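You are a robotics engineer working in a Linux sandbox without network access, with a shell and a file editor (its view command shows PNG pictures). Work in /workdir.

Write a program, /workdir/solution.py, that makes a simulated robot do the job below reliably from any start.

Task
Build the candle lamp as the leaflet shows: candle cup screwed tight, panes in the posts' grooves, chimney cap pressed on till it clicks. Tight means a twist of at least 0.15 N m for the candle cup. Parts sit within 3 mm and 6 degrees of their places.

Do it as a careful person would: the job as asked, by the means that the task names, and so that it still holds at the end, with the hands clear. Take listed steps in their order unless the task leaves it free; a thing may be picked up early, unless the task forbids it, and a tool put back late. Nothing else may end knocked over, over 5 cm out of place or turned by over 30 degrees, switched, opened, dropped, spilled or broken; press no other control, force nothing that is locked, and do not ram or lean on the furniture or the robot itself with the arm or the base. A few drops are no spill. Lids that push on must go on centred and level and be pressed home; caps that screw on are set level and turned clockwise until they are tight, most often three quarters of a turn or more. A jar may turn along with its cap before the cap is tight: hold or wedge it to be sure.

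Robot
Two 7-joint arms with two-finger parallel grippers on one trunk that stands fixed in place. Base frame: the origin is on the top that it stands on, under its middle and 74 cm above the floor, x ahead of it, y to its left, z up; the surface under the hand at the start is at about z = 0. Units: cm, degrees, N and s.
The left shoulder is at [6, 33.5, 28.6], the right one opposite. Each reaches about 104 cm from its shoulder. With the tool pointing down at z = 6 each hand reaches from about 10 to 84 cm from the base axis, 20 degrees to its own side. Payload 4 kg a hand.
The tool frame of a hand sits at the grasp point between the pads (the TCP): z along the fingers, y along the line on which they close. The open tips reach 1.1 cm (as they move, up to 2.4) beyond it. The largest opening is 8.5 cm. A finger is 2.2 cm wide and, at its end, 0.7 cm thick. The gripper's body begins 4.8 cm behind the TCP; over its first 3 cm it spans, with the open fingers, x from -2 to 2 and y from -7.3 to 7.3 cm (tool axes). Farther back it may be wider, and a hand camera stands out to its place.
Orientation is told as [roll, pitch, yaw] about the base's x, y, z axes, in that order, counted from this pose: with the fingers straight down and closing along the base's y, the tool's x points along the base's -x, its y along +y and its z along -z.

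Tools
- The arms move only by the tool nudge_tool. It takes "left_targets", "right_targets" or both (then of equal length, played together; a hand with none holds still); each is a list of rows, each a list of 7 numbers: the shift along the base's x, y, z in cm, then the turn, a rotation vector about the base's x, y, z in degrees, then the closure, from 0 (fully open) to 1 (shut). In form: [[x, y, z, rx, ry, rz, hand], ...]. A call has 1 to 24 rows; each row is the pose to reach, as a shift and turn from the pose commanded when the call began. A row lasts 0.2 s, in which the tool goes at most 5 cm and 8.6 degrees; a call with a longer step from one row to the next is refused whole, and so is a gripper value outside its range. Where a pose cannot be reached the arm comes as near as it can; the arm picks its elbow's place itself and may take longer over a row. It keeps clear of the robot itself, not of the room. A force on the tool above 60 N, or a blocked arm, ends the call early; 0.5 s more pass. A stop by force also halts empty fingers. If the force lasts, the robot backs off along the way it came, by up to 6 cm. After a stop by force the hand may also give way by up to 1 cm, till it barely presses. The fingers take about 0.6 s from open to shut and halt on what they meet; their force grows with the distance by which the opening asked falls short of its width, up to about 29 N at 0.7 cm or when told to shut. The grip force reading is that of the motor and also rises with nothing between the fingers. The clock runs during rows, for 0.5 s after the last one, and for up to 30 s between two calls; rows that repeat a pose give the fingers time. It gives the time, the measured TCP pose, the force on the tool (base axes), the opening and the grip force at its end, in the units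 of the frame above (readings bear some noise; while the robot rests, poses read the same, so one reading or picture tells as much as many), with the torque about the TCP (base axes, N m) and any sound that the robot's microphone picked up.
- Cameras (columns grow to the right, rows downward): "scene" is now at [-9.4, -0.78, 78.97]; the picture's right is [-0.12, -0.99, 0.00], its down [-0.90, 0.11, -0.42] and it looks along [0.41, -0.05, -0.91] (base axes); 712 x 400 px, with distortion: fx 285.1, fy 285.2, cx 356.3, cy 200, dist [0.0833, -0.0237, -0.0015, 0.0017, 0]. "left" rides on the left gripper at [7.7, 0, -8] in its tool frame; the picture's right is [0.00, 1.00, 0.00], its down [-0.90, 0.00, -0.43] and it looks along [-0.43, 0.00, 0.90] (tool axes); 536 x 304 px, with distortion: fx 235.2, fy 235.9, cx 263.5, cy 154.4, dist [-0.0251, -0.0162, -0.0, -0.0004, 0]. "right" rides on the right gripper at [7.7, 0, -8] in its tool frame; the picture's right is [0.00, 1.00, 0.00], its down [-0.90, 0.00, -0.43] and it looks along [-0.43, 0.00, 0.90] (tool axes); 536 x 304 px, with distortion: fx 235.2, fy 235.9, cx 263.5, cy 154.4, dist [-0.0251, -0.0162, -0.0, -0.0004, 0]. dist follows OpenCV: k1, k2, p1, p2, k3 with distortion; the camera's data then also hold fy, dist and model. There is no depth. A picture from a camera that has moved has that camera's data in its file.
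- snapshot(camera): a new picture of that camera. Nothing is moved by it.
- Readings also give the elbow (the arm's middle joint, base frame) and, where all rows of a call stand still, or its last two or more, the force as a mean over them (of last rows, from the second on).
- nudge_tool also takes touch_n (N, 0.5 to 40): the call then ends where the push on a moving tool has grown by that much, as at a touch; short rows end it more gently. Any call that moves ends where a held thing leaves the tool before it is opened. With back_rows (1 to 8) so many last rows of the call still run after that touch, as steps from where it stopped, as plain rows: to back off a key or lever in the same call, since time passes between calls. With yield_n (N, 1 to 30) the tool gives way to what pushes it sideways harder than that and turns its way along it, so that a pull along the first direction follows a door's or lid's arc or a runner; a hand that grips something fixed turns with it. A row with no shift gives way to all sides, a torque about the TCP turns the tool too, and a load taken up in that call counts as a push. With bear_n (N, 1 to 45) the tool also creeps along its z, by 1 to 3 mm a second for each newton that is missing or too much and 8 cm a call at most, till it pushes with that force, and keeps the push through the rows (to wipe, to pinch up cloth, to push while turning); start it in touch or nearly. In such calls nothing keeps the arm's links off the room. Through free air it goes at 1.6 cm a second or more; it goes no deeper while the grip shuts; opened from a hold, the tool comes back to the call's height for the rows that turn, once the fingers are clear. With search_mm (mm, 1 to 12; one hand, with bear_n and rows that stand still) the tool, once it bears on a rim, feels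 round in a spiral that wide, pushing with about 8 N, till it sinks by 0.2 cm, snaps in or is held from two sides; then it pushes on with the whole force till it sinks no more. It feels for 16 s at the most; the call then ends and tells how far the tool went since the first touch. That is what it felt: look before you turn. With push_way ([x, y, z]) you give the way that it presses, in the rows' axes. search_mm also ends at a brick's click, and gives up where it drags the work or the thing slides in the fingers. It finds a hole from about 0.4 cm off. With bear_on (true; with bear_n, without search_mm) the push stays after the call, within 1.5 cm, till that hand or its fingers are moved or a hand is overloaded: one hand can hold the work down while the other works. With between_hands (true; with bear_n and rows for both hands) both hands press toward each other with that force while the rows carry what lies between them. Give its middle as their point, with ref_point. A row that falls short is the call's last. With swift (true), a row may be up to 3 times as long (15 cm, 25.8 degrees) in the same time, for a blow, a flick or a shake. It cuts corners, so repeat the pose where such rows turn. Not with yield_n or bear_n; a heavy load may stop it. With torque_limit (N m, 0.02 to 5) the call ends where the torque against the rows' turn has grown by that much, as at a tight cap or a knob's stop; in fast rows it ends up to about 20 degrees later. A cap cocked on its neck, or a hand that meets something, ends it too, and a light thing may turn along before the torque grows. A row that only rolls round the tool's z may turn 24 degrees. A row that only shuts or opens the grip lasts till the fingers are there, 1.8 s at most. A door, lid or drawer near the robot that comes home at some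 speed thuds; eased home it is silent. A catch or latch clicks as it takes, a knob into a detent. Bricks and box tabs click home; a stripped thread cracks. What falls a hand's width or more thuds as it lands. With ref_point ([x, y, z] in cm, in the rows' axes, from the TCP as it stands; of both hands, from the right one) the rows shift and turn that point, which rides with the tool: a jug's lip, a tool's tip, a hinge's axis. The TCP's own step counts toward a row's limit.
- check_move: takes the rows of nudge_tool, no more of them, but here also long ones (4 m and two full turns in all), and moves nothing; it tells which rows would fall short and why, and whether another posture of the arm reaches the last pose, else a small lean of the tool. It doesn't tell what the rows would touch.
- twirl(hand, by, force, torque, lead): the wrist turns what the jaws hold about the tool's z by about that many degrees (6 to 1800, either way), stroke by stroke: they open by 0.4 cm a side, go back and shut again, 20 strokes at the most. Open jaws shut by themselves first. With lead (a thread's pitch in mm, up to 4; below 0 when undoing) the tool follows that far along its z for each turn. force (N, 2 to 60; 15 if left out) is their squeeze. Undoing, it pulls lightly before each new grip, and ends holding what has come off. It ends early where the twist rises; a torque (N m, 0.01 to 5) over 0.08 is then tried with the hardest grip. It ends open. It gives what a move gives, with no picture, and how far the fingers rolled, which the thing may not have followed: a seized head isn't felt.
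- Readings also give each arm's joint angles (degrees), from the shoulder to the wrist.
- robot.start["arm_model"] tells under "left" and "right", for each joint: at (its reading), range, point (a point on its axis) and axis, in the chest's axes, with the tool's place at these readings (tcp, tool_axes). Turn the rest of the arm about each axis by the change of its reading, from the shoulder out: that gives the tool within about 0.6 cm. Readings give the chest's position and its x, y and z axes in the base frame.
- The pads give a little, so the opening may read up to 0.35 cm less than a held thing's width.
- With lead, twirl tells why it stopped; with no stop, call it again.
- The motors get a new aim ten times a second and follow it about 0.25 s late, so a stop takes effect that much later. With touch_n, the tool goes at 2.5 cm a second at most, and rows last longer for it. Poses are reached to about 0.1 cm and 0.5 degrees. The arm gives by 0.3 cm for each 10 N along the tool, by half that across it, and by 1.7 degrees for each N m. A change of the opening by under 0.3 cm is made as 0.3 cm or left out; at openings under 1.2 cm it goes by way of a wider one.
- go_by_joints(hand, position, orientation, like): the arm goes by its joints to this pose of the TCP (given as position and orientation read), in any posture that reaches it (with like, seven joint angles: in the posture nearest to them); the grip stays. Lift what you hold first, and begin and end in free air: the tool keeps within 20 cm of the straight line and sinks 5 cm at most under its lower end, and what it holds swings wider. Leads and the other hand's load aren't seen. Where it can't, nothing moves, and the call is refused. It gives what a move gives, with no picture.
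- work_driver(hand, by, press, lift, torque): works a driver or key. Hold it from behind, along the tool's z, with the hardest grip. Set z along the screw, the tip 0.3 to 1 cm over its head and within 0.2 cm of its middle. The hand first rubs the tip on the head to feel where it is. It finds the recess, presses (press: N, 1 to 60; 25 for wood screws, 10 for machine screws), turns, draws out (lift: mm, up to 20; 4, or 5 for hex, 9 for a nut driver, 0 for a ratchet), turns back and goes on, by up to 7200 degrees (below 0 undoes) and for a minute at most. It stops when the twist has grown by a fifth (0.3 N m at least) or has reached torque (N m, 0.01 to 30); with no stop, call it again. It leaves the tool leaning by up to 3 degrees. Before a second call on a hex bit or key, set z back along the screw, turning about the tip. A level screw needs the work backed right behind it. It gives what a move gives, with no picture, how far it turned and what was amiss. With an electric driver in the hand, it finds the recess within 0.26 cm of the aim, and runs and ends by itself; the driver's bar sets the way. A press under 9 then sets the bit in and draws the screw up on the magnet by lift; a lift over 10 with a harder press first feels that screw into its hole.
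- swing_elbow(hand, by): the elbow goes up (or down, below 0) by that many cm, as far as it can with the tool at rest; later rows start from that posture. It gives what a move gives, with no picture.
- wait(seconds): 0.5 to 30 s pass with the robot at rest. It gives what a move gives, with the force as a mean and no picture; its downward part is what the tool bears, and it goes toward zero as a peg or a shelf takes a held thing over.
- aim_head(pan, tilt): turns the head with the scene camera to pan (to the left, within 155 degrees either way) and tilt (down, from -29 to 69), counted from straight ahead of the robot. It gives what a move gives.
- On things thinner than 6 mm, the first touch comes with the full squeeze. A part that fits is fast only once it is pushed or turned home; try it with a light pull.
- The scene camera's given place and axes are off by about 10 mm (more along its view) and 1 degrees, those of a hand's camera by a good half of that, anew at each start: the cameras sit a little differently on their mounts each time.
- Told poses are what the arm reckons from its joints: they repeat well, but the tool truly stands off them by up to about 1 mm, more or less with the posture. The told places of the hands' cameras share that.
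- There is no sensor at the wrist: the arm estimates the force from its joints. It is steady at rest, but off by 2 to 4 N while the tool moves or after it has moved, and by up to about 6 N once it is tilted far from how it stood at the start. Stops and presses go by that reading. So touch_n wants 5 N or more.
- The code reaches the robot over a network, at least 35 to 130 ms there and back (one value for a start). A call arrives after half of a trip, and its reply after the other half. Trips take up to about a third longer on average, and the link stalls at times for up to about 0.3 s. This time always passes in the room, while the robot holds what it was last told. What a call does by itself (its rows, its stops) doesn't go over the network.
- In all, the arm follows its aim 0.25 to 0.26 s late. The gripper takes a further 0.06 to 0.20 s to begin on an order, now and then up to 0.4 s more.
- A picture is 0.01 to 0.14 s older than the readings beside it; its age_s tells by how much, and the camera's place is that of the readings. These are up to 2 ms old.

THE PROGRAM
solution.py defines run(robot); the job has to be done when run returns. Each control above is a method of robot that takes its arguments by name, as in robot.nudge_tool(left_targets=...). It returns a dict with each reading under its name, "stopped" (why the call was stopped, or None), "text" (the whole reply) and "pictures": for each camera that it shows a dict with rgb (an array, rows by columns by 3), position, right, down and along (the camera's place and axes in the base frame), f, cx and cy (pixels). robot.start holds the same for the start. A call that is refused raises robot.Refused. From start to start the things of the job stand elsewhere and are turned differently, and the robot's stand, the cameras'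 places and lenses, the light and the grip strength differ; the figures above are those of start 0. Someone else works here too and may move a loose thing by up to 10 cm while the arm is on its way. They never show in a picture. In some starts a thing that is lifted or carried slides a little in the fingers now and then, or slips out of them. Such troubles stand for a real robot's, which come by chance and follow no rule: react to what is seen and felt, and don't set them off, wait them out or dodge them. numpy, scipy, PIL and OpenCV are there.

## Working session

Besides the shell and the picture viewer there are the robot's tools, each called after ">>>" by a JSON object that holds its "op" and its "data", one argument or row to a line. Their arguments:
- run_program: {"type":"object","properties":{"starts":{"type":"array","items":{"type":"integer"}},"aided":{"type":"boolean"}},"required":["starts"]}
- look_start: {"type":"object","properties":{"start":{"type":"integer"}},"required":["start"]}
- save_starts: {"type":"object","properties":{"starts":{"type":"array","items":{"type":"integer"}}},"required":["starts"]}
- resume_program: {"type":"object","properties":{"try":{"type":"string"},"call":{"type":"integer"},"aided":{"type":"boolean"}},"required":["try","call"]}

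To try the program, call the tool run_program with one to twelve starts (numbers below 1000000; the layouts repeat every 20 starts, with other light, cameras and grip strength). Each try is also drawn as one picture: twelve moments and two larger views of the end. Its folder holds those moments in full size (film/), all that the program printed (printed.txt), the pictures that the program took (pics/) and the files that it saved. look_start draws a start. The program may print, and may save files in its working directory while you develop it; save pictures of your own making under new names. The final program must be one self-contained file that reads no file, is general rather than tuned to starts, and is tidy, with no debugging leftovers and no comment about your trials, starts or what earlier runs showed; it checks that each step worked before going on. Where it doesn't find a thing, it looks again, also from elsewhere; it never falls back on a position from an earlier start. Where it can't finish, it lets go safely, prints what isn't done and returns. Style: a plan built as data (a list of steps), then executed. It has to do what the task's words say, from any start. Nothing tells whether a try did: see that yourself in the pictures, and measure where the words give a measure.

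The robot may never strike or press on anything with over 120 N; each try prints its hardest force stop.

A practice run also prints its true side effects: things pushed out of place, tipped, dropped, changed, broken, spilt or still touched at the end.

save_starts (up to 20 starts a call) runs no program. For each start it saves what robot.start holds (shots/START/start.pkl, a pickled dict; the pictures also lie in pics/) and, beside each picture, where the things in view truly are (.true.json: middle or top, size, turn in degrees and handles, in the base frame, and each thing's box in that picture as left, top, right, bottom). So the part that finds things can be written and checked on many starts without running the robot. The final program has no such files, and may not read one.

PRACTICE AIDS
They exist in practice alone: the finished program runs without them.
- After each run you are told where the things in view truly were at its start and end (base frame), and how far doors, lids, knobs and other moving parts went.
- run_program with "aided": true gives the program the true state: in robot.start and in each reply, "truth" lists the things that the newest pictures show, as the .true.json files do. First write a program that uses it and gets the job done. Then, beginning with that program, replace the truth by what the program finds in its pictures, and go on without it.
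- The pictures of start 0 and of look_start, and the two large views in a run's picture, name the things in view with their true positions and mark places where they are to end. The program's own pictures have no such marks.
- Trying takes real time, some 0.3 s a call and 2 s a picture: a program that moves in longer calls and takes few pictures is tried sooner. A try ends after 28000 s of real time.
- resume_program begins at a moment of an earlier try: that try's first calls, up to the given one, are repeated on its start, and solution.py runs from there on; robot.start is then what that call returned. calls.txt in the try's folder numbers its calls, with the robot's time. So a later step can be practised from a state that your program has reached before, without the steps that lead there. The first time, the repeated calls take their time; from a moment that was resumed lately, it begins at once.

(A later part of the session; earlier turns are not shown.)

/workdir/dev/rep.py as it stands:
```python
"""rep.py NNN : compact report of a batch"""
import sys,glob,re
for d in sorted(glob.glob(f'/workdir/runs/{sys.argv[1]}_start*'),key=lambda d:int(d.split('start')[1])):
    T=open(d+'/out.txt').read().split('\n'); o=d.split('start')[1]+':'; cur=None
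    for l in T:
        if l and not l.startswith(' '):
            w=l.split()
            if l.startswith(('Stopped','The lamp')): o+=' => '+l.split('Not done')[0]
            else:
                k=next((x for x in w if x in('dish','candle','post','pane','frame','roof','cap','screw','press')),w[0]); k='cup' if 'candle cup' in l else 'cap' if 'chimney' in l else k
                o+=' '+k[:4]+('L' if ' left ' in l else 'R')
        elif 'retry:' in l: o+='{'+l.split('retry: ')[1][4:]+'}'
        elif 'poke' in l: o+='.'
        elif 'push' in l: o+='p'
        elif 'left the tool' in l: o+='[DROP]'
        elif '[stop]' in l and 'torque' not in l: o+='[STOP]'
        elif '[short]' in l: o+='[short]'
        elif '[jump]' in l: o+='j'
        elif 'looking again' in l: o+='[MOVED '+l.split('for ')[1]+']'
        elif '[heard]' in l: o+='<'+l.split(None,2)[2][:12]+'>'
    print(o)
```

```bash
cd /workdir/dev; python3 rep.py 029; sed -n '/^post 1/,$p' ../runs/029_start29/out.txt | head -90 | cut -c1-200
```

```text
23: dishL.{dish does not look seated} dishL. cupL. screL candR. postL... postL.... postL. postL. paneL. paneL. paneR. paneR. framL. roofL. capL. presL<snap> => The lamp is built.
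27: dishL. cupL. screL candR.. postL. postL.. postL.. postL. paneR. paneR. paneR.. paneL. framL. roofR. capR. presR<snap> => The lamp is built.
29: dishL. cupL. screL candL. postL........................{post does not go in} postL.....................................................{post does not go in} postR{fingers miss the post} postR{fingers miss the post} postR{fingers miss the post} postR{fingers miss the post} postR{fingers miss the post} => Stopped: the fingers miss the post. 
30: dishR. cupR. screR candR... postR. postR........................................................{post does not go in} postR{fingers miss the post} postR{fingers miss the post} postR{fingers miss the post} postR{fingers miss the post} postR{fingers miss the post} postR{fingers miss the post} => Stopped: the fingers miss the post. 
31: dishR. cupR. screR candR. postR. postR. postR. postR. paneR. paneR. paneR. paneR. framR. roofR. capR... presR<snap> => The lamp is built.
35:j[short]j dishR. cupR. screL candL. postL.p postL. postL. postL. paneL. paneL... paneL. paneL. framL. roofL. capL. presL<snap> => The lamp is built.
38: dishR. cupR. screR candR.. postR. postR. postR. postL.............................p{post does not go in} postL. paneR. paneR. paneR. paneR. framR. roofR. capR.... presR<snap> => The lamp is built.
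39: dishL. cupL. screL candL. postL. postL. postL. postL. paneL. paneL. paneL.. paneL. framL. roofL. capL. presL<snap> => The lamp is built.
post 1 in the foot left 0.0 [21.02  2.99 12.63 87.43  0.    0.  ] 277.9
   sight post rack 0.64 [0.03 0.03 0.12]
   grooves [0.32 0.15 0.04 0.07] [2, 0, 7, 6]
   grip 1.8
   sight foot 0.69 [0.08 0.04 0.22]
   in hand post 0.63 0 [-0.08 -0.04  0.02] 0.4
   poke [-0.07 -0.02 -0.  ] [ 1.2 -0.6  1.6]
     aim [0. 0.] got [-0.07 -0.09]
   sight foot 0.69 [-0.05 -0.01 -0.08]
   in hand post 0.65 0 [-0.54  0.06  1.16] 2.7
   above seat [-0.61 -0.04  1.16]
   sight foot 0.67 [-0.04  0.05 -0.54]
   in hand post 0.7 0 [-0.01 -0.01 -0.01] 0.0
   poke [-0.05  0.01  2.24] [0.  0.6 2.1]
     aim [0. 0.] got [-0.03  0.03]
   poke [-0.02 -0.05  2.25] [0.1 0.9 0.9]
     aim [ 0.07 -0.01] got [ 0.07 -0.04]
   poke [-0.02 -0.01  2.26] [1.1 0.7 1.4]
     aim [0.05 0.02] got [0.05 0.03]
   poke [-0.02 -0.01  2.23] [ 0.7 -0.4  1.6]
     aim [-0.03 -0.02] got [-0.04 -0.01]
   sight foot 0.67 [-0.   -0.    0.15]
   in hand post 0.69 0 [-0.03  0.02 -0.03] 0.2
   poke [-0.04  0.01  2.27] [ 0.3 -1.   2.9]
     aim [-0.15 -0.  ] got [-0.18  0.03]
   poke [-0.08 -0.01  2.23] [0.6 0.  3.2]
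     aim [0.15 0.02] got [0.09 0.03]
   poke [-0.05 -0.01  2.26] [-0.1  1.1  2. ]
     aim [-0.06  0.05] got [-0.1   0.07]
   poke [-0.06  0.02  2.26] [-0.7  0.1  2.3]
     aim [ 0.22 -0.01] got [0.18 0.04]
   sight foot 0.68 [ 0.03 -0.01  0.01]
   in hand post 0.67 0 [-0.03  0.    0.11] 0.1
   poke [-0.05 -0.    2.24] [ 1.5 -0.2  2. ]
     aim [ 0.04 -0.09] got [ 0.01 -0.07]
   poke [ 0.01 -0.03  2.23] [-0.3 -0.8  1.9]
     aim [-0.12 -0.05] got [-0.09 -0.06]
   poke [-0.   -0.03  2.24] [ 0.5 -1.2  2.3]
     aim [0.04 0.09] got [0.05 0.08]
   poke [ 0.01 -0.04  2.24] [ 1.4 -0.5  2.4]
     aim [ 0.17 -0.09] got [ 0.2 -0.1]
   sight foot 0.64 [-0.02 -0.   -0.01]
   in hand post 0.66 0 [-0.02 -0.   -0.03] 0.1
   poke [-0.03  0.03  2.27] [0.8 0.  1.8]
     aim [0. 0.] got [0.01 0.03]
   poke [-0.04  0.04  2.26] [ 0.  -0.8  2.2]
     aim [-0.04 -0.03] got [-0.04  0.01]
   poke [-0.07 -0.01  2.27] [ 2.4 -1.   2. ]
     aim [ 0.06 -0.04] got [ 0.03 -0.05]
   poke [-0.03 -0.    2.27] [1.  0.3 1.9]
     aim [0.11 0.01] got [0.12 0.01]
   sight foot 0.68 [-0.01 -0.02  0.12]
   in hand post 0.62 0 [ 0.01 -0.   -0.02] 0.0
   poke [-0.02  0.01  2.26] [ 1.2 -1.7  1.6]
     aim [-0.12 -0.03] got [-0.1  -0.02]
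   poke [-0.04 -0.01  2.26] [ 1.1 -1.1  1. ]
     aim [0.04 0.05] got [0.04 0.04]
   poke [0.01 0.01 2.27] [ 1.4 -0.4  1.5]
     aim [-0.12  0.05] got [-0.07  0.07]
   poke [-0.07  0.    2.25] [ 0.  -1.1  1.7]
     aim [-0.2  -0.01] got [-0.24 -0.  ]
   sight foot 0.68 [ 0.01  0.   -0.04]
   in hand post 0.63 0 [ 0.58  0.01 -1.06] 2.9
   poke [-0.03 -0.02  1.16] [-0.6  0.2  1.9]
     aim [ 0.12 -0.06] got [ 0.1  -0.06]
   poke [0.   0.01 0.04] [-1.6  1.5  2.6]
     aim [-0.05 -0.1 ] got [-0.04 -0.07]
   sight foot 0.69 [0.03 0.01 0.06]
   in hand post 0.65 0 [-0.5   0.02  1.22] 2.5
   above seat [-0.54 -0.06  1.26]
   putting back: the post does not go in
   sight post rack 0.68 [-0.01  0.    0.07]
   in hand post 0.66 0 [ 0.08  0.59 -1.31] 3.0
   poke [ 0.02 -0.05  0.11] [0.  0.2 1.6]
     aim [0. 0.] got [ 0.   -0.01]
   sight post rack 0.68 [ 0.01 -0.02 -0.13]
   in hand post 0.7 0 [ 0.02 -0.02  0.01] 0.1
   above seat [ 0.02 -0.03  0.12]
   retry: the post does not go in
post 1 in the foot left 0.0 [ 21.04   3.    12.63 177.62   0.     0.  ] 447.4
   sight post rack 0.59 [ 0.    0.02 -0.05]
   grooves [0.32 0.15 0.04 0.06] [2, 0, 7, 7]
   grip 1.8
   sight foot 0.71 [ 0.01 -0.03  0.16]
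   in hand post 0.73 0 [-0.04 -0.07  0.03] 0.3
   poke [-0.01 -0.    0.02] [-1.1 -2.5  2.3]
     aim [0. 0.] got [-0.01 -0.03]
   sight foot 0.72 [ 0.02 -0.   -0.11]
   in hand post 0.69 0 [ 0.05 -0.54  1.22] 2.8
   above seat [ 0.04 -0.57  1.24]
```

```bash
cd /workdir/dev && sed -n '/^post 2/,$p' ../runs/029_start30/out.txt | head -110 | cut -c1-200
```

```text
post 2 in the foot right 0.0 [ 28.16 -21.72  12.63  93.03   0.     0.  ] 312.1
   sight post rack 0.71 [-0.02  0.02 -0.05]
   grooves [0.28 0.31 0.07 0.09] [1, 3, 6, 2]
   grip 1.81
   sight foot 0.74 [ 0.04  0.03 -0.17]
   in hand post 0.67 0 [-0.18 -0.4   1.3 ] 2.2
   poke [-0.01 -0.04  2.37] [-1.3  1.9  4. ]
     aim [0. 0.] got [ 0.01 -0.04]
   poke [-0.03 -0.03  2.37] [0.3 2.1 4.2]
     aim [-0.01  0.06] got [-0.02  0.03]
   poke [ 0.   -0.04  2.38] [0.6 1.2 4.9]
     aim [0.04 0.08] got [0.08 0.04]
   poke [-0.03 -0.01  2.4 ] [0.3 0.3 3.8]
     aim [-0.05 -0.05] got [-0.07 -0.06]
   sight foot 0.74 [-0.01 -0.02 -0.01]
   in hand post 0.68 0 [ 0.01 -0.02 -0.03] 0.1
   poke [-0.05 -0.05  2.37] [0.7 0.2 4.1]
     aim [-0.01  0.12] got [-0.04  0.07]
   poke [-0.02 -0.02  2.37] [-1.3  0.5  4.6]
     aim [0.04 0.16] got [0.04 0.15]
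   poke [-0.01 -0.02  2.38] [0.1 0.6 3.5]
     aim [-0.  -0.1] got [ 0.03 -0.11]
   poke [-0.05 -0.04  2.36] [-0.6  1.9  5.3]
     aim [-0.07 -0.14] got [-0.1  -0.17]
   sight foot 0.73 [ 0.01 -0.    0.01]
   in hand post 0.73 0 [0.04 0.   0.02] 0.1
   poke [ 0.03 -0.01  2.39] [-0.5  1.1  3.8]
     aim [0.06 0.02] got [0.13 0.02]
   poke [ 0.   -0.02  2.38] [0.8 0.7 3.5]
     aim [-0.09  0.  ] got [-0.05 -0.02]
   poke [ 0.01 -0.07  2.38] [-0.2  2.1  4. ]
     aim [0.03 0.12] got [0.06 0.06]
   poke [ 0.02 -0.06  2.37] [-1.1  1.1  7.6]
     aim [-0.03 -0.14] got [ 0.01 -0.22]
   sight foot 0.74 [ 0.    0.   -0.02]
   in hand post 0.7 0 [-0.05  0.02  0.  ] 0.0
   poke [0.02 0.01 2.41] [-0.8  2.6  4.2]
     aim [-0.06  0.19] got [0.  0.2]
   poke [0.03 0.01 2.37] [1.1 0.8 4.7]
     aim [-0.14  0.07] got [-0.07  0.08]
   poke [ 0.   -0.05  2.37] [-0.4  1.9  3.5]
     aim [ 0.04 -0.06] got [ 0.06 -0.1 ]
   poke [ 0.03 -0.03  2.37] [1.  1.  5.1]
     aim [-0.16 -0.04] got [-0.1  -0.06]
   sight foot 0.75 [0.   0.   0.04]
   in hand post 0.71 0 [-0.01 -0.01 -0.02] 0.1
   poke [ 0.05 -0.04  2.34] [0.1 3.2 4.3]
     aim [0. 0.] got [ 0.07 -0.04]
   poke [ 0.02 -0.02  2.37] [-0.4  0.3  4.5]
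     aim [-0.05  0.02] got [ 0.01 -0.  ]
   poke [ 0.03 -0.04  2.35] [-0.2  1.1  5.4]
     aim [-0.06 -0.06] got [ 0.01 -0.1 ]
   poke [ 0.05 -0.02  2.35] [0.1 1.9 3.5]
     aim [-0.03  0.1 ] got [0.04 0.09]
   sight foot 0.75 [ 0.    0.   -0.03]
   in hand post 0.69 0 [ 0.01 -0.    0.02] 0.0
   poke [0.03 0.02 2.36] [-1.3 -0.2  3.4]
     aim [-0.09  0.02] got [-0.04  0.04]
   poke [ 0.02 -0.02  2.35] [-0.8  1.4  2.8]
     aim [-0.11 -0.05] got [-0.07 -0.06]
   poke [ 0.05 -0.    2.35] [-0.6  1.9  4.1]
     aim [-0.03  0.17] got [0.07 0.2 ]
   poke [ 0.03 -0.01  2.34] [-0.1  1.5  3.9]
     aim [-0.12 -0.15] got [-0.07 -0.16]
   sight foot 0.74 [ 0.01 -0.   -0.06]
   in hand post 0.68 0 [ 0. -0. -0.] 0.0
   poke [ 0.03 -0.01  2.36] [-1.7  1.7  6.5]
     aim [0.02 0.07] got [0.07 0.06]
   poke [ 0.06 -0.01  2.36] [-1.   0.6  4.3]
     aim [-0.1   0.13] got [-0.01  0.12]
   poke [0.02 0.   2.38] [-0.6  2.1  3.9]
     aim [-0.14  0.01] got [-0.08  0.01]
   poke [ 0.03 -0.04  2.34] [-0.2  1.1  4.4]
     aim [-0.02 -0.17] got [ 0.05 -0.21]
   putting back: the post does not go in
   sight post rack 0.69 [0.   0.   0.04]
   in hand post 0.74 0 [0.05 0.01 0.02] 0.0
   poke [ 0.08 -0.01  2.39] [-0.1 -0.2  3.8]
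     aim [0. 0.] got [ 0.05 -0.01]
   poke [0.02 0.04 2.39] [-0.9  1.2  4.6]
     aim [-0.04  0.03] got [-0.06  0.06]
   poke [0.01 0.04 2.39] [-1.1  0.4  3.4]
     aim [-0.03 -0.05] got [-0.05 -0.01]
   poke [ 0.03 -0.01  2.39] [-0.3  1.5  4.8]
     aim [0.02 0.04] got [0.02 0.03]
   sight post rack 0.69 [-0.   -0.    0.04]
   in hand post 0.72 0 [ 0.02 -0.02 -0.04] 0.1
   poke [0.08 0.   2.39] [-0.4  1.2  3.8]
     aim [-0.   -0.11] got [ 0.05 -0.11]
   poke [0.05 0.02 2.39] [0.3 0.4 3.9]
     aim [-0.05 -0.09] got [-0.03 -0.07]
   poke [0.03 0.04 2.38] [ 0.6 -0.4  3.4]
     aim [0.01 0.13] got [0.01 0.17]
   poke [ 0.07 -0.    2.41] [-0.5  0.1  4.6]
     aim [0.03 0.09] got [0.07 0.08]
   sight post rack 0.68 [ 0.    0.   -0.01]
   in hand post 0.71 0 [0.02 0.01 0.03] 0.0
   poke [0.03 0.05 2.38] [-0.4 -0.2  5. ]
     aim [-0.03 -0.19] got [-0.04 -0.14]
   poke [0.05 0.02 2.4 ] [-1.3  1.5  4.4]
     aim [-0.05  0.11] got [-0.03  0.12]
   poke [ 0.01 -0.02  2.38] [-0.3  1.8  2.9]
     aim [ 0.03 -0.23] got [ 0.01 -0.26]
   poke [0.02 0.   2.39] [0.  1.2 3.6]
     aim [ 0.09 -0.07] got [ 0.08 -0.07]
   sight post rack 0.69 [-0.    0.01  0.  ]
   in hand post 0.71 0 [-0.05  0.01 -0.02] 0.1
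   poke [0.05 0.   2.4 ] [0.5 1.7 3.2]
     aim [-0.13 -0.05] got [-0.11 -0.05]
   poke [0.02 0.02 2.39] [-1.2  0.2  3.9]
```

```bash
cd /workdir && ls src dev && wc -l src/* && cat build.sh && cat src/h_skills.py
```

```text
dev:
arm2.py
base.py
cal.pkl
calls.py
data.py
ed.py
ex1.py
ex2.py
ex3.py
ex4.py
g1.py
g2.py
g3.py
g4.py
g5.py
hb.py
he.py
he2.py
he3.py
he4.py
he5.py
he6.py
hlp.py
hp.py
hz.py
kin.py
lay.py
lib.py
ln.py
mont.py
p1.py
p10.py
p11.py
p12.py
p2.py
p3.py
p4.py
p5.py
p6.py
p7.py
p8.py
p9.py
pk.py
pn.py
q1.py
q10.py
q11.py
q12.py
q13.py
q14.py
q15.py
q16.py
q17.py
q2.py
q3.py
q4.py
q5.py
q6.py
q7.py
q8.py
q9.py
rec.py
rep.py
s1.py
sh.py
st.py
t1.py
t2.py
t3.py
t4.py
t5.py
t6.py
t7.py
u1.py
u2.py
u3.py
u4.py
views1.pkl
vis0.py

src:
a_geom.py
b1_shapes.py
b2_view.py
c_arm.py
d_space.py
e_find.py
f_bench.py
g_choose.py
h_skills.py
   72 src/a_geom.py
  122 src/b1_shapes.py
  188 src/b2_view.py
  166 src/c_arm.py
  150 src/d_space.py
  171 src/e_find.py
  113 src/f_bench.py
  119 src/g_choose.py
  417 src/h_skills.py
 1518 total
#!/bin/bash
# dev build (with recorder) or, with "final", the tidy one
cd /workdir/src
if [ "$1" = final ]; then cat $(ls *.py | sort) | grep -v '#DEV$' > ../solution.py
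else cat $(ls *.py | sort) ../dev/rec.py ${1:+../dev/$1} > ../solution.py; fi
python3 -m py_compile ../solution.py


# ---------------------------------------------------------------- taking and placing

def root_of(part):
    return root_of(part.parent) if isinstance(part.parent, Part) else part


def still_there(bench, view, part, least=0.36):
    """Refines the pose of a part that stands on the table. False if the view should show it there and does not."""
    old = part.local
    if sum(len(view.visible_edges(thing, bench.things)) for thing in bench.things if thing.rides_on(part)) < 8:
        return True
    turns = [0, -11, 11, -22, 22, -33, 33, 45] if part is bench.foot and least > 0.3 else [0]
    share = fit_from(pose(yaw=turns), view, bench.things, part, on_table(part.kind, 0.35), enough=0.58)
    print('   sight', part.kind, round(share,2), unpose(inv(old)@part.local)[[0,1,3]]) #DEV
    there = share > (0.2 if part is bench.just_found else least)
    part.local, bench.just_found = part.local if there else old, None
    return there


def approach(bench, arm, part, tool):
    """Brings the hand up to this pose in the part's frame, looking on the way whether the part is still there."""
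    bench.go(arm, part.at @ tool @ BACK)
    view = arm.look()
    if not still_there(bench, view, root_of(part)):
        bench.find_again(root_of(part))
        raise Trouble('the %s has moved' % part.kind)
    if part.kind == 'post' and turn_post([view], bench.things, part):
        raise Trouble('the grooves face another way')
    arm.move(part.at @ tool, step=1.0, settle=1, touch_n=12)
    if norm((arm.at - part.at @ tool)[:3, 3]) > 0.4:
        arm.failures.append(part.at @ tool)
        arm.move(part.at @ tool @ BACK)
        raise Trouble('the hand does not get to the %s' % part.kind)


def close_on(arm, kind):
    """Shuts the fingers; if they do not meet such a part, opens them again and draws back."""
    how, opening = HANDLING[kind], arm.opening
    arm.grip(0.0)
    print('   grip', arm.width) #DEV
    if abs(arm.width - how.width) > min(0.4, how.width / 2):
        arm.grip(opening)
        arm.move(arm.aim @ BACK)
        raise Trouble('the fingers miss the %s' % kind)


def take(bench, part, choice):
    """Grips the part, measures how it sits in the fingers and lifts it free."""
    arm, how = choice.arm, HANDLING[part.kind]
    arm.opening = how.width + how.room
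    approach(bench, arm, part, choice.grasp)
    close_on(arm, part.kind)
    x, _, z, _, pitch, _ = unpose(inv(arm.at) @ part.at @ choice.grasp)
    gripped = arm.at @ pose(x, 0, z, pitch=pitch)
    pinch = Part('pinch', inv(arm.at) @ pose(*gripped[:3, 3], unpose(arm.at @ DOWN)[3]), arm)
    part.parent, part.local, arm.held = pinch, inv(pinch.at) @ gripped @ inv(choice.grasp), part
    if part.kind not in ('candle', 'post', 'pane'):     # those are seen end on
        old = pinch.local #DEV
        share = fit([arm.look()], bench.things, {pinch: [0.08, 0.02, 0, 0, 0, 0]})
        print('   held', round(share,2), unpose(inv(old)@pinch.local)[[0,1]]) #DEV
    if arm.rise(3.0, step=1.0):
        arm.failures.append(arm.aim)
        raise Trouble('the %s does not come up' % part.kind)


def check_grip(bench, arm, view):
    """Follows the held part where the view shows that it has turned, slid or tipped in the fingers."""
    part, pinch = arm.held, arm.held.parent
    if arm.width < 0.5 * HANDLING[part.kind].width:
        raise Slipped('the %s slipped out' % part.kind)
    old = part.at; share = loose = 0 #DEV
    if part.kind == 'post':
        share = ( #DEV
        fit_from(pose(z=[0, -0.7, 0.7, -1.4, 1.4, -2.1, -2.8]), view, bench.things, pinch, [0, 0.03, 0.25, 0, 1, 0],
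                 parts=[Part('post ends', np.eye(4), part)])
        ) #DEV
    elif part.kind == 'pane':
        share = ( #DEV
        fit([view], bench.things, {pinch: [0, 0.05, 0, 0, 0, 0.3]})
        ) #DEV
    else:
        if part.kind == 'roof':
            fit([view], bench.things, {part: [0, 0, 0, 2.5, 0, 0]})
        firm = pinch.local
        share = fit([view], bench.things, {pinch: [0.02, 0.03, 0.03, 0.2, 0.1, 0.2]}, search=False)
        pinch.local = firm @ pose(z=-0.4)
        loose = fit([view], bench.things, {pinch: [0.1, 0.03, 0.45, 1, 2, 1]})
        if loose < max(0.55, share + 0.12):
            pinch.local = firm
    print('   in hand', part.kind, round(share,2), round(loose,2), (part.at-old)[:3,3], tilt_of(inv(old)@part.at).round(1)) #DEV


def posts_upright(bench, view):
    """False if the view shows a post on the foot leaning, as it does when a pane has missed its groove."""
    for post in bench.all_of('post'):
        ends = Part('post ends', post.at)
        if post.parent is bench.foot and len(view.visible_edges(ends, bench.things)) > 60:
            fit_from(pose(pitch=[0, -3, -6, -3, 0, 0], roll=[0, 0, 0, 3, 3, 6]), view, bench.things, ends,
                     [0.03, 0.03, 0, 0.5, 0.7, 0.7], lead=0.08)
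            if tilt_of(ends.at) > 2.8:
                print('   leaning post', unpose(inv(post.at) @ ends.at)) #DEV
                return False
    return True


def lower(arm, tool, low, step=0.13, touches=(6, 7, 9)):
    """Goes down the upright through the tool pose to this height over it. False if it meets something first.

    A touch may be a mere error of the force reading, so each is tried with one more small step.
    """
    for touch in touches:
        ended = arm.move(shifted(tool, dz=low), step=step, touch_n=touch)
        if ended != 'touch' or len(touches) == 1:
            return ended is None
        height = arm.at[2, 3] - tool[2, 3]
        arm.play([shifted(tool, dz=height - 0.15)])
        if arm.at[2, 3] - tool[2, 3] > height - 0.09:
            break
    return False


def poke(arm, tool, how, start):
    """Lowers the held part from this height toward the tool pose that seats it. Gives the height where it stops."""
    climb = between(arm.aim, shifted(arm.aim, dz=max(0.0, tool[2, 3] + start - arm.aim[2, 3])), 1.5)
    arm.play(climb + climb[-1:] + between(climb[-1], shifted(tool, dz=start), 2.5))
    if how.entry < 5 or lower(arm, tool, how.entry - 1.7, touches=[6]) and lower(arm, tool, 1.8, 0.45):
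        lower(arm, tool, -0.7)
    print('   poke', (arm.at-tool)[:3,3], arm.force) #DEV
    return arm.at[2, 3] - tool[2, 3]


def likeliest_spot(misses, axes):
    """Where the seat most likely is, given the x, y and height at which pokes were blocked.

    axes turns a spot into multiples of the expected scatter. A seat may have a lead-in, on which a poke that
    nearly meets it ends a little lower.
    """
    spots = np.stack(np.meshgrid(*[np.linspace(-0.5, 0.5, 51)] * 2), -1).reshape(-1, 2)
    chance = (1 + norm(spots @ axes) ** 2) ** -2
    if misses:
        misses = np.array(misses)
        gaps = norm(spots[:, None] - misses[:, :2])
        rims = misses[:, 2] + np.array([0, 0.11])[:, None, None] * np.clip((0.18 - gaps) / 0.09, 0, 1)
        uneven = rims - np.median(rims, -1, keepdims=True)
        chance *= (1 - 0.8 * np.exp(-(gaps / 0.07) ** 4)).prod(-1)
        chance *= (0.1 + np.exp(-(uneven / 0.04) ** 2)).prod(-1).sum(0)
    return spots[cv2.GaussianBlur(chance.reshape(51, 51), (0, 0), 2.5).argmax()]


def feel_in(arm, tool, how, misses):
    """Pokes at, and then around, the tool pose that should seat the held part; yields whether it is down.

    The part may have slid down in the fingers, so a poke is in if it ends clearly deeper than the seat's rim
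    should be, or than another poke has ended.
    """
    bottom, axes = (inv(arm.at) @ arm.held.at)[:, 3], arm.held.parent.at[:2, :2] / how.scatter
    rim, start, aims, lags = how.entry, how.entry + 1.9, {}, [np.zeros(2)]
    while True:
        if aims and min(aims) < rim - how.catch:
            aim, start = aims.pop(min(aims)), rim + 0.5
        else:
            aim = likeliest_spot(misses, axes) - np.mean(lags, 0)
        height = poke(arm, shifted(tool, *aim), how, start)
        got = ((arm.at - tool) @ bottom)[:2]
        print('     aim', aim, 'got', got) #DEV
        misses.append([*got, height])
        down = -0.55 < height < rim - how.catch
        if down and height > rim - how.entry + 0.15 and arm.held.kind != 'pane':
            arm.rise(-0.5 - height, step=0.2, touch_n=11)
            print('   push', (arm.at-tool)[:3,3], arm.force) #DEV
        yield down
        lags.append(got - aim)
        aims[height], rim = aim, max(rim, height)
        start = rim + min(how.entry, 1.2) + 0.2


def looks_down(bench, arm, base, seat):
    """Whether the picture agrees that the held part is in this seat on a base that has stayed in its place."""
    part, view, before = arm.held, arm.look(), base.local
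    if not still_there(bench, view, base, 0.28) or norm((base.at - before)[:2, 3]) > 0.5:
        return False
    base.local = before
    if part.kind == 'post':
        check_grip(bench, arm, view)
        print('   above seat', (part.at - base.at @ seat)[:3, 3]) #DEV
        return (part.at - base.at @ seat)[2, 3] < 0.55
    return part.kind != 'pane' or base is not bench.foot or posts_upright(bench, view)


def put(bench, arm, base, seat, how):
    """Carries the held part over this seat on the base and feels it in, looking again after every few pokes."""
    part, root, aimed, pokes, misses = arm.held, root_of(base), None, None, []

    def tool():
        return base.at @ seat @ inv(inv(arm.at) @ part.at)

    for look in range(7):
        bench.go(arm, peek_pose(how, base.at @ seat, tool()))
        view = arm.look()
        if not still_there(bench, view, root):
            bench.find_again(root)
            misses.clear()
            continue
        check_grip(bench, arm, view)
        if look == 4 or aimed is not None and norm((tool() - aimed)[:2, 3]) > 0.25:
            aimed, misses = None, []
        if aimed is None or abs((tool() - aimed)[2, 3]) > 0.25:
            aimed = tool()
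            pokes = feel_in(arm, aimed, how, misses)
        if any(islice(pokes, 4)) and (base is not root or looks_down(bench, arm, base, seat)):
            return
        arm.rise(tool()[2, 3] + how.entry + 2.5 - arm.aim[2, 3], step=1.5)
    arm.failures.append(tool())
    raise Trouble('the %s does not go in' % part.kind)


def let_go(arm, parent, local):
    """Opens the fingers on a part that now has this place, and draws back."""
    part, arm.held = arm.held, None
    part.parent, part.local = parent, local
    arm.grip(HANDLING[part.kind].width + 1.2)
    arm.move(arm.aim @ BACK, step=2.5)


def put_back(bench, arm, parent, local):
    """Returns the held part to where it came from; failing that, sets it down below the hand."""
    how = HANDLING[arm.held.kind]
    with suppress(Trouble):
        if parent is None:
            bench.go(arm, shifted(local @ inv(inv(arm.at) @ arm.held.at), dz=3))
        else:
            put(bench, arm, parent, local, replace(how, entry=1.4, catch=0.5) if parent.kind in RACKED else how)
    with suppress(Slipped):
        if arm.width > how.width / 2:
            arm.rise(-arm.held.at[2, 3] - 0.3, step=0.3, touch_n=5)
    let_go(arm, parent, local)


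def shows_seated(bench, arm, part):
    """Whether the hand's camera shows the part in its seat."""
    view, seat = arm.look(), part.local
    fit([view], bench.things, {bench.foot: on_table('foot', 0.2)})
    square = part.kind in ('frame', 'roof')
    share = fit([view], bench.things, {part: [0.15, 0.15, 0.4, 1.5, 3, 3] if square else [0.15] * 3 + [0, 1.5, 1.5]})
    off = inv(seat) @ part.local
    print('   placed', round(share,2), unpose(off)) #DEV
    seated = share > 0.3 and norm(off[:3, 3]) < (0.35 if square else 0.6) and tilt_of(off) < (3 if square else 8)
    part.local = seat @ pose(*off[:2, 3], 0, unpose(off)[3]) if square and seated else seat
    return seated and (part.kind != 'pane' or posts_upright(bench, view))


# ---------------------------------------------------------------- the steps

FREE_THREAD = 1030.0        # the cup runs freely for nearly three turns


def allot(bench, steps):
    """The part and the choice of grasp for the first of these steps, such that the like steps after it stay easy."""
    parts = bench.all_of(steps[0].kind)
    loose = [part for part in parts if part is bench.doubted] or [part for part in parts if not part.rides_on(bench.foot)]
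    like = [step for step in steps if step.kind == steps[0].kind and step.action is place][:len(loose)]
    base = bench.all_of(steps[0].base)[0]
    under = [thing for thing in bench.things if thing.rides_on(bench.foot) and thing.kind in ('foot', 'dish', base.kind)]
    spaces = [(bench.space([part] + under * (part is bench.doubted)), bench.space([part] + under)) for part in loose]
    choices = [[choose(bench, part, base.at @ step.seat, *both) for part, both in zip(loose, spaces)] for step in like]
    column = linear_sum_assignment([[choice.cost for choice in row] for row in choices])[1][0]
    return loose[column], choices[0][column]


def place(bench, steps):
    """Takes a part and puts it in its seat. One that feels in but does not look it is lifted and seated once more."""
    part, choice = allot(bench, steps)
    arm, base, seat = choice.arm, bench.all_of(steps[0].base)[0], steps[0].seat @ choice.turn
    print(steps[0].words, arm.side, round(choice.cost,1), unpose(part.at@choice.grasp@DOWN), bench.robot.last['t']) #DEV
    home = part.parent, part.local
    for hand in bench.arms:
        hand.sounds = []
    try:
        take(bench, part, choice)
        put(bench, arm, base, seat, HANDLING[part.kind])
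    except Slipped:
        let_go(arm, *home)
        arm.look() #DEV
        raise
    except Trouble as trouble:
        if arm.held:
            print('   putting back:', trouble) #DEV
            put_back(bench, arm, *home)
        raise
    let_go(arm, base, seat)
    bench.doubted = None if shows_seated(bench, arm, part) or part is bench.doubted else part
    if bench.doubted:
        raise Trouble('the %s does not look seated' % part.kind)


def wind(bench, arm, stroke):
    """One quick stroke down the free part of the thread, bearing on the cup so that the foot stays put."""
    stroke = stroke[:2 + int((FREE_THREAD - bench.wound) / STROKE_STEP)]
    arm.play(shifted(stroke[1:], dz=-0.3), torque_limit=0.5)
    bench.wound += STROKE_STEP * max(1, row_reached(arm, stroke))
    return False


def tighten(bench, arm, stroke):
    """One slow stroke, bearing down harder and harder. True if it ends with the cup tight.

    The cup is tight when the wrist feels a twist well over what is asked, or when it holds against all that the
    grip can give: its facets then force the fingers apart.
    """
    narrowest, twist = arm.width, arm.twist
    for row, tool in enumerate(stroke[1:10]):
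        arm.play([shifted(tool, dz=-0.3 - 0.06 * row)])
        narrowest = min(narrowest, arm.width)
        if arm.width - narrowest > 0.055 or arm.twist - twist > 0.4:
            return True
    return False


def row_reached(arm, stroke):
    return norm((stroke - arm.aim)[:, :3, :3].reshape(-1, 9)).argmin()


def screw_tight(bench, steps):
    """Turns the cup clockwise in strokes until three in a row find it tight."""
    cup = bench.all_of('cup')[0]
    arm, stroke = choose_stroke(bench, cup)
    print('screw', arm.side, len(stroke), unpose(cup.at@stroke[0]@DOWN), bench.robot.last['t']) #DEV
    arm.opening = 3.8
    approach(bench, arm, cup, stroke[0])
    stroke, tight = cup.at @ stroke, []
    while sum(tight[-3:]) < 3 and len(tight) < FREE_THREAD / STROKE_STEP / len(stroke) + 16:
        if tight:
            arm.play(stroke[row_reached(arm, stroke)::-1])
            arm.raise_elbow()
        close_on(arm, 'cup')
        tight.append((wind if bench.wound < FREE_THREAD else tighten)(bench, arm, stroke))
        print('   stroke', bench.wound, tight[-1], arm.force, arm.width, (arm.at-stroke[0])[2,3].round(2)) #DEV
        arm.grip(3.8)
    arm.move(arm.aim @ BACK, step=2.5)
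    cup.local = pose(z=2.2)
    if not still_there(bench, arm.look(), bench.foot):
        bench.find_again(bench.foot)
    if sum(tight[-3:]) < 3:
        raise Trouble('the cup does not get tight')


def press_home(bench, steps):
    """Presses on the cap with the shut finger tips, harder and harder, until it is heard to click."""
    cap = bench.all_of('cap')[0]
    if bench.clicked():
        return
    arm, tool = choose_press(bench, cap)
    print('press cap', arm.side, unpose(cap.at@tool@DOWN), bench.robot.last['t']) #DEV
    arm.opening = 0.0
    approach(bench, arm, cap, shifted(tool, dz=1.2))
    for push, step in ((10, 0.2), (18, 0.2), (26, 0.2), (34, 0.2), (40, 0.2), (40, 0.4)):
        if not bench.clicked():
            arm.move(shifted(cap.at @ tool, dz=-3.5), step=step, touch_n=push)
            print('   cap', push, (arm.at-cap.at@tool)[:3,3], arm.force) #DEV
    arm.rise(7, step=2.5)
    if not bench.clicked():
        raise Trouble('the cap does not click')


# ---------------------------------------------------------------- the plan

@dataclass
class Step:
    words: str
    action: object
    kind: str                   # of the part
    base: str = None            # the kind of part that it goes on
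    seat: np.ndarray = None     # its place on that


PLAN = [
    Step('drip dish over the stud', place, 'dish', 'foot', pose(z=2.0)),
    Step('candle cup on the stud', place, 'cup', 'foot', pose(z=2.5)),
    Step('candle cup screwed tight', screw_tight, 'cup'),
    Step('candle in the cup', place, 'candle', 'cup', pose(z=1.6)),
    *[Step('post %d in the foot' % (n + 1), place, 'post', 'foot', pose(*CORNERS[n], 0.9, 90 * n)) for n in range(4)],
    *[Step('pane %d in the grooves' % (n + 1), place, 'pane', 'foot', pose(yaw=90 * n) @ pose(0, -4.1, 2.0))
      for n in range(4)],
    Step('top frame on the posts', place, 'frame', 'foot', pose(z=13.5)),
    Step('roof on the frame', place, 'roof', 'frame', pose(z=0.4)),
    Step('chimney cap on the roof', place, 'cap', 'roof', pose(z=5.6)),
    Step('chimney cap pressed till it clicks', press_home, 'cap'),
]


def carry_out(bench, steps):
    """Does the first of these steps, starting it over if it goes wrong."""
    bench.robot.tag = steps[0].words #DEV
    for tries_left in range(6, -1, -1):
        try:
            return steps[0].action(bench, steps)
        except Trouble as trouble:
            print('   retry:', trouble) #DEV
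            if not tries_left:
                raise


def run(robot):
    robot = Recorder(robot) #DEV
    bench, done = Bench(robot), 0
    try:
        bench.survey()
        for done in range(len(PLAN)):
            carry_out(bench, PLAN[done:])
        print('The lamp is built.')
    except (Trouble, robot.Refused) as trouble:
        print('Stopped: %s. Not done: %s.' % (trouble, '; '.join(step.words for step in PLAN[done:])))
    finally: robot.save() #DEV
    for arm in bench.arms:
        arm.rise(max(0.0, 36 - arm.aim[2, 3]))
```

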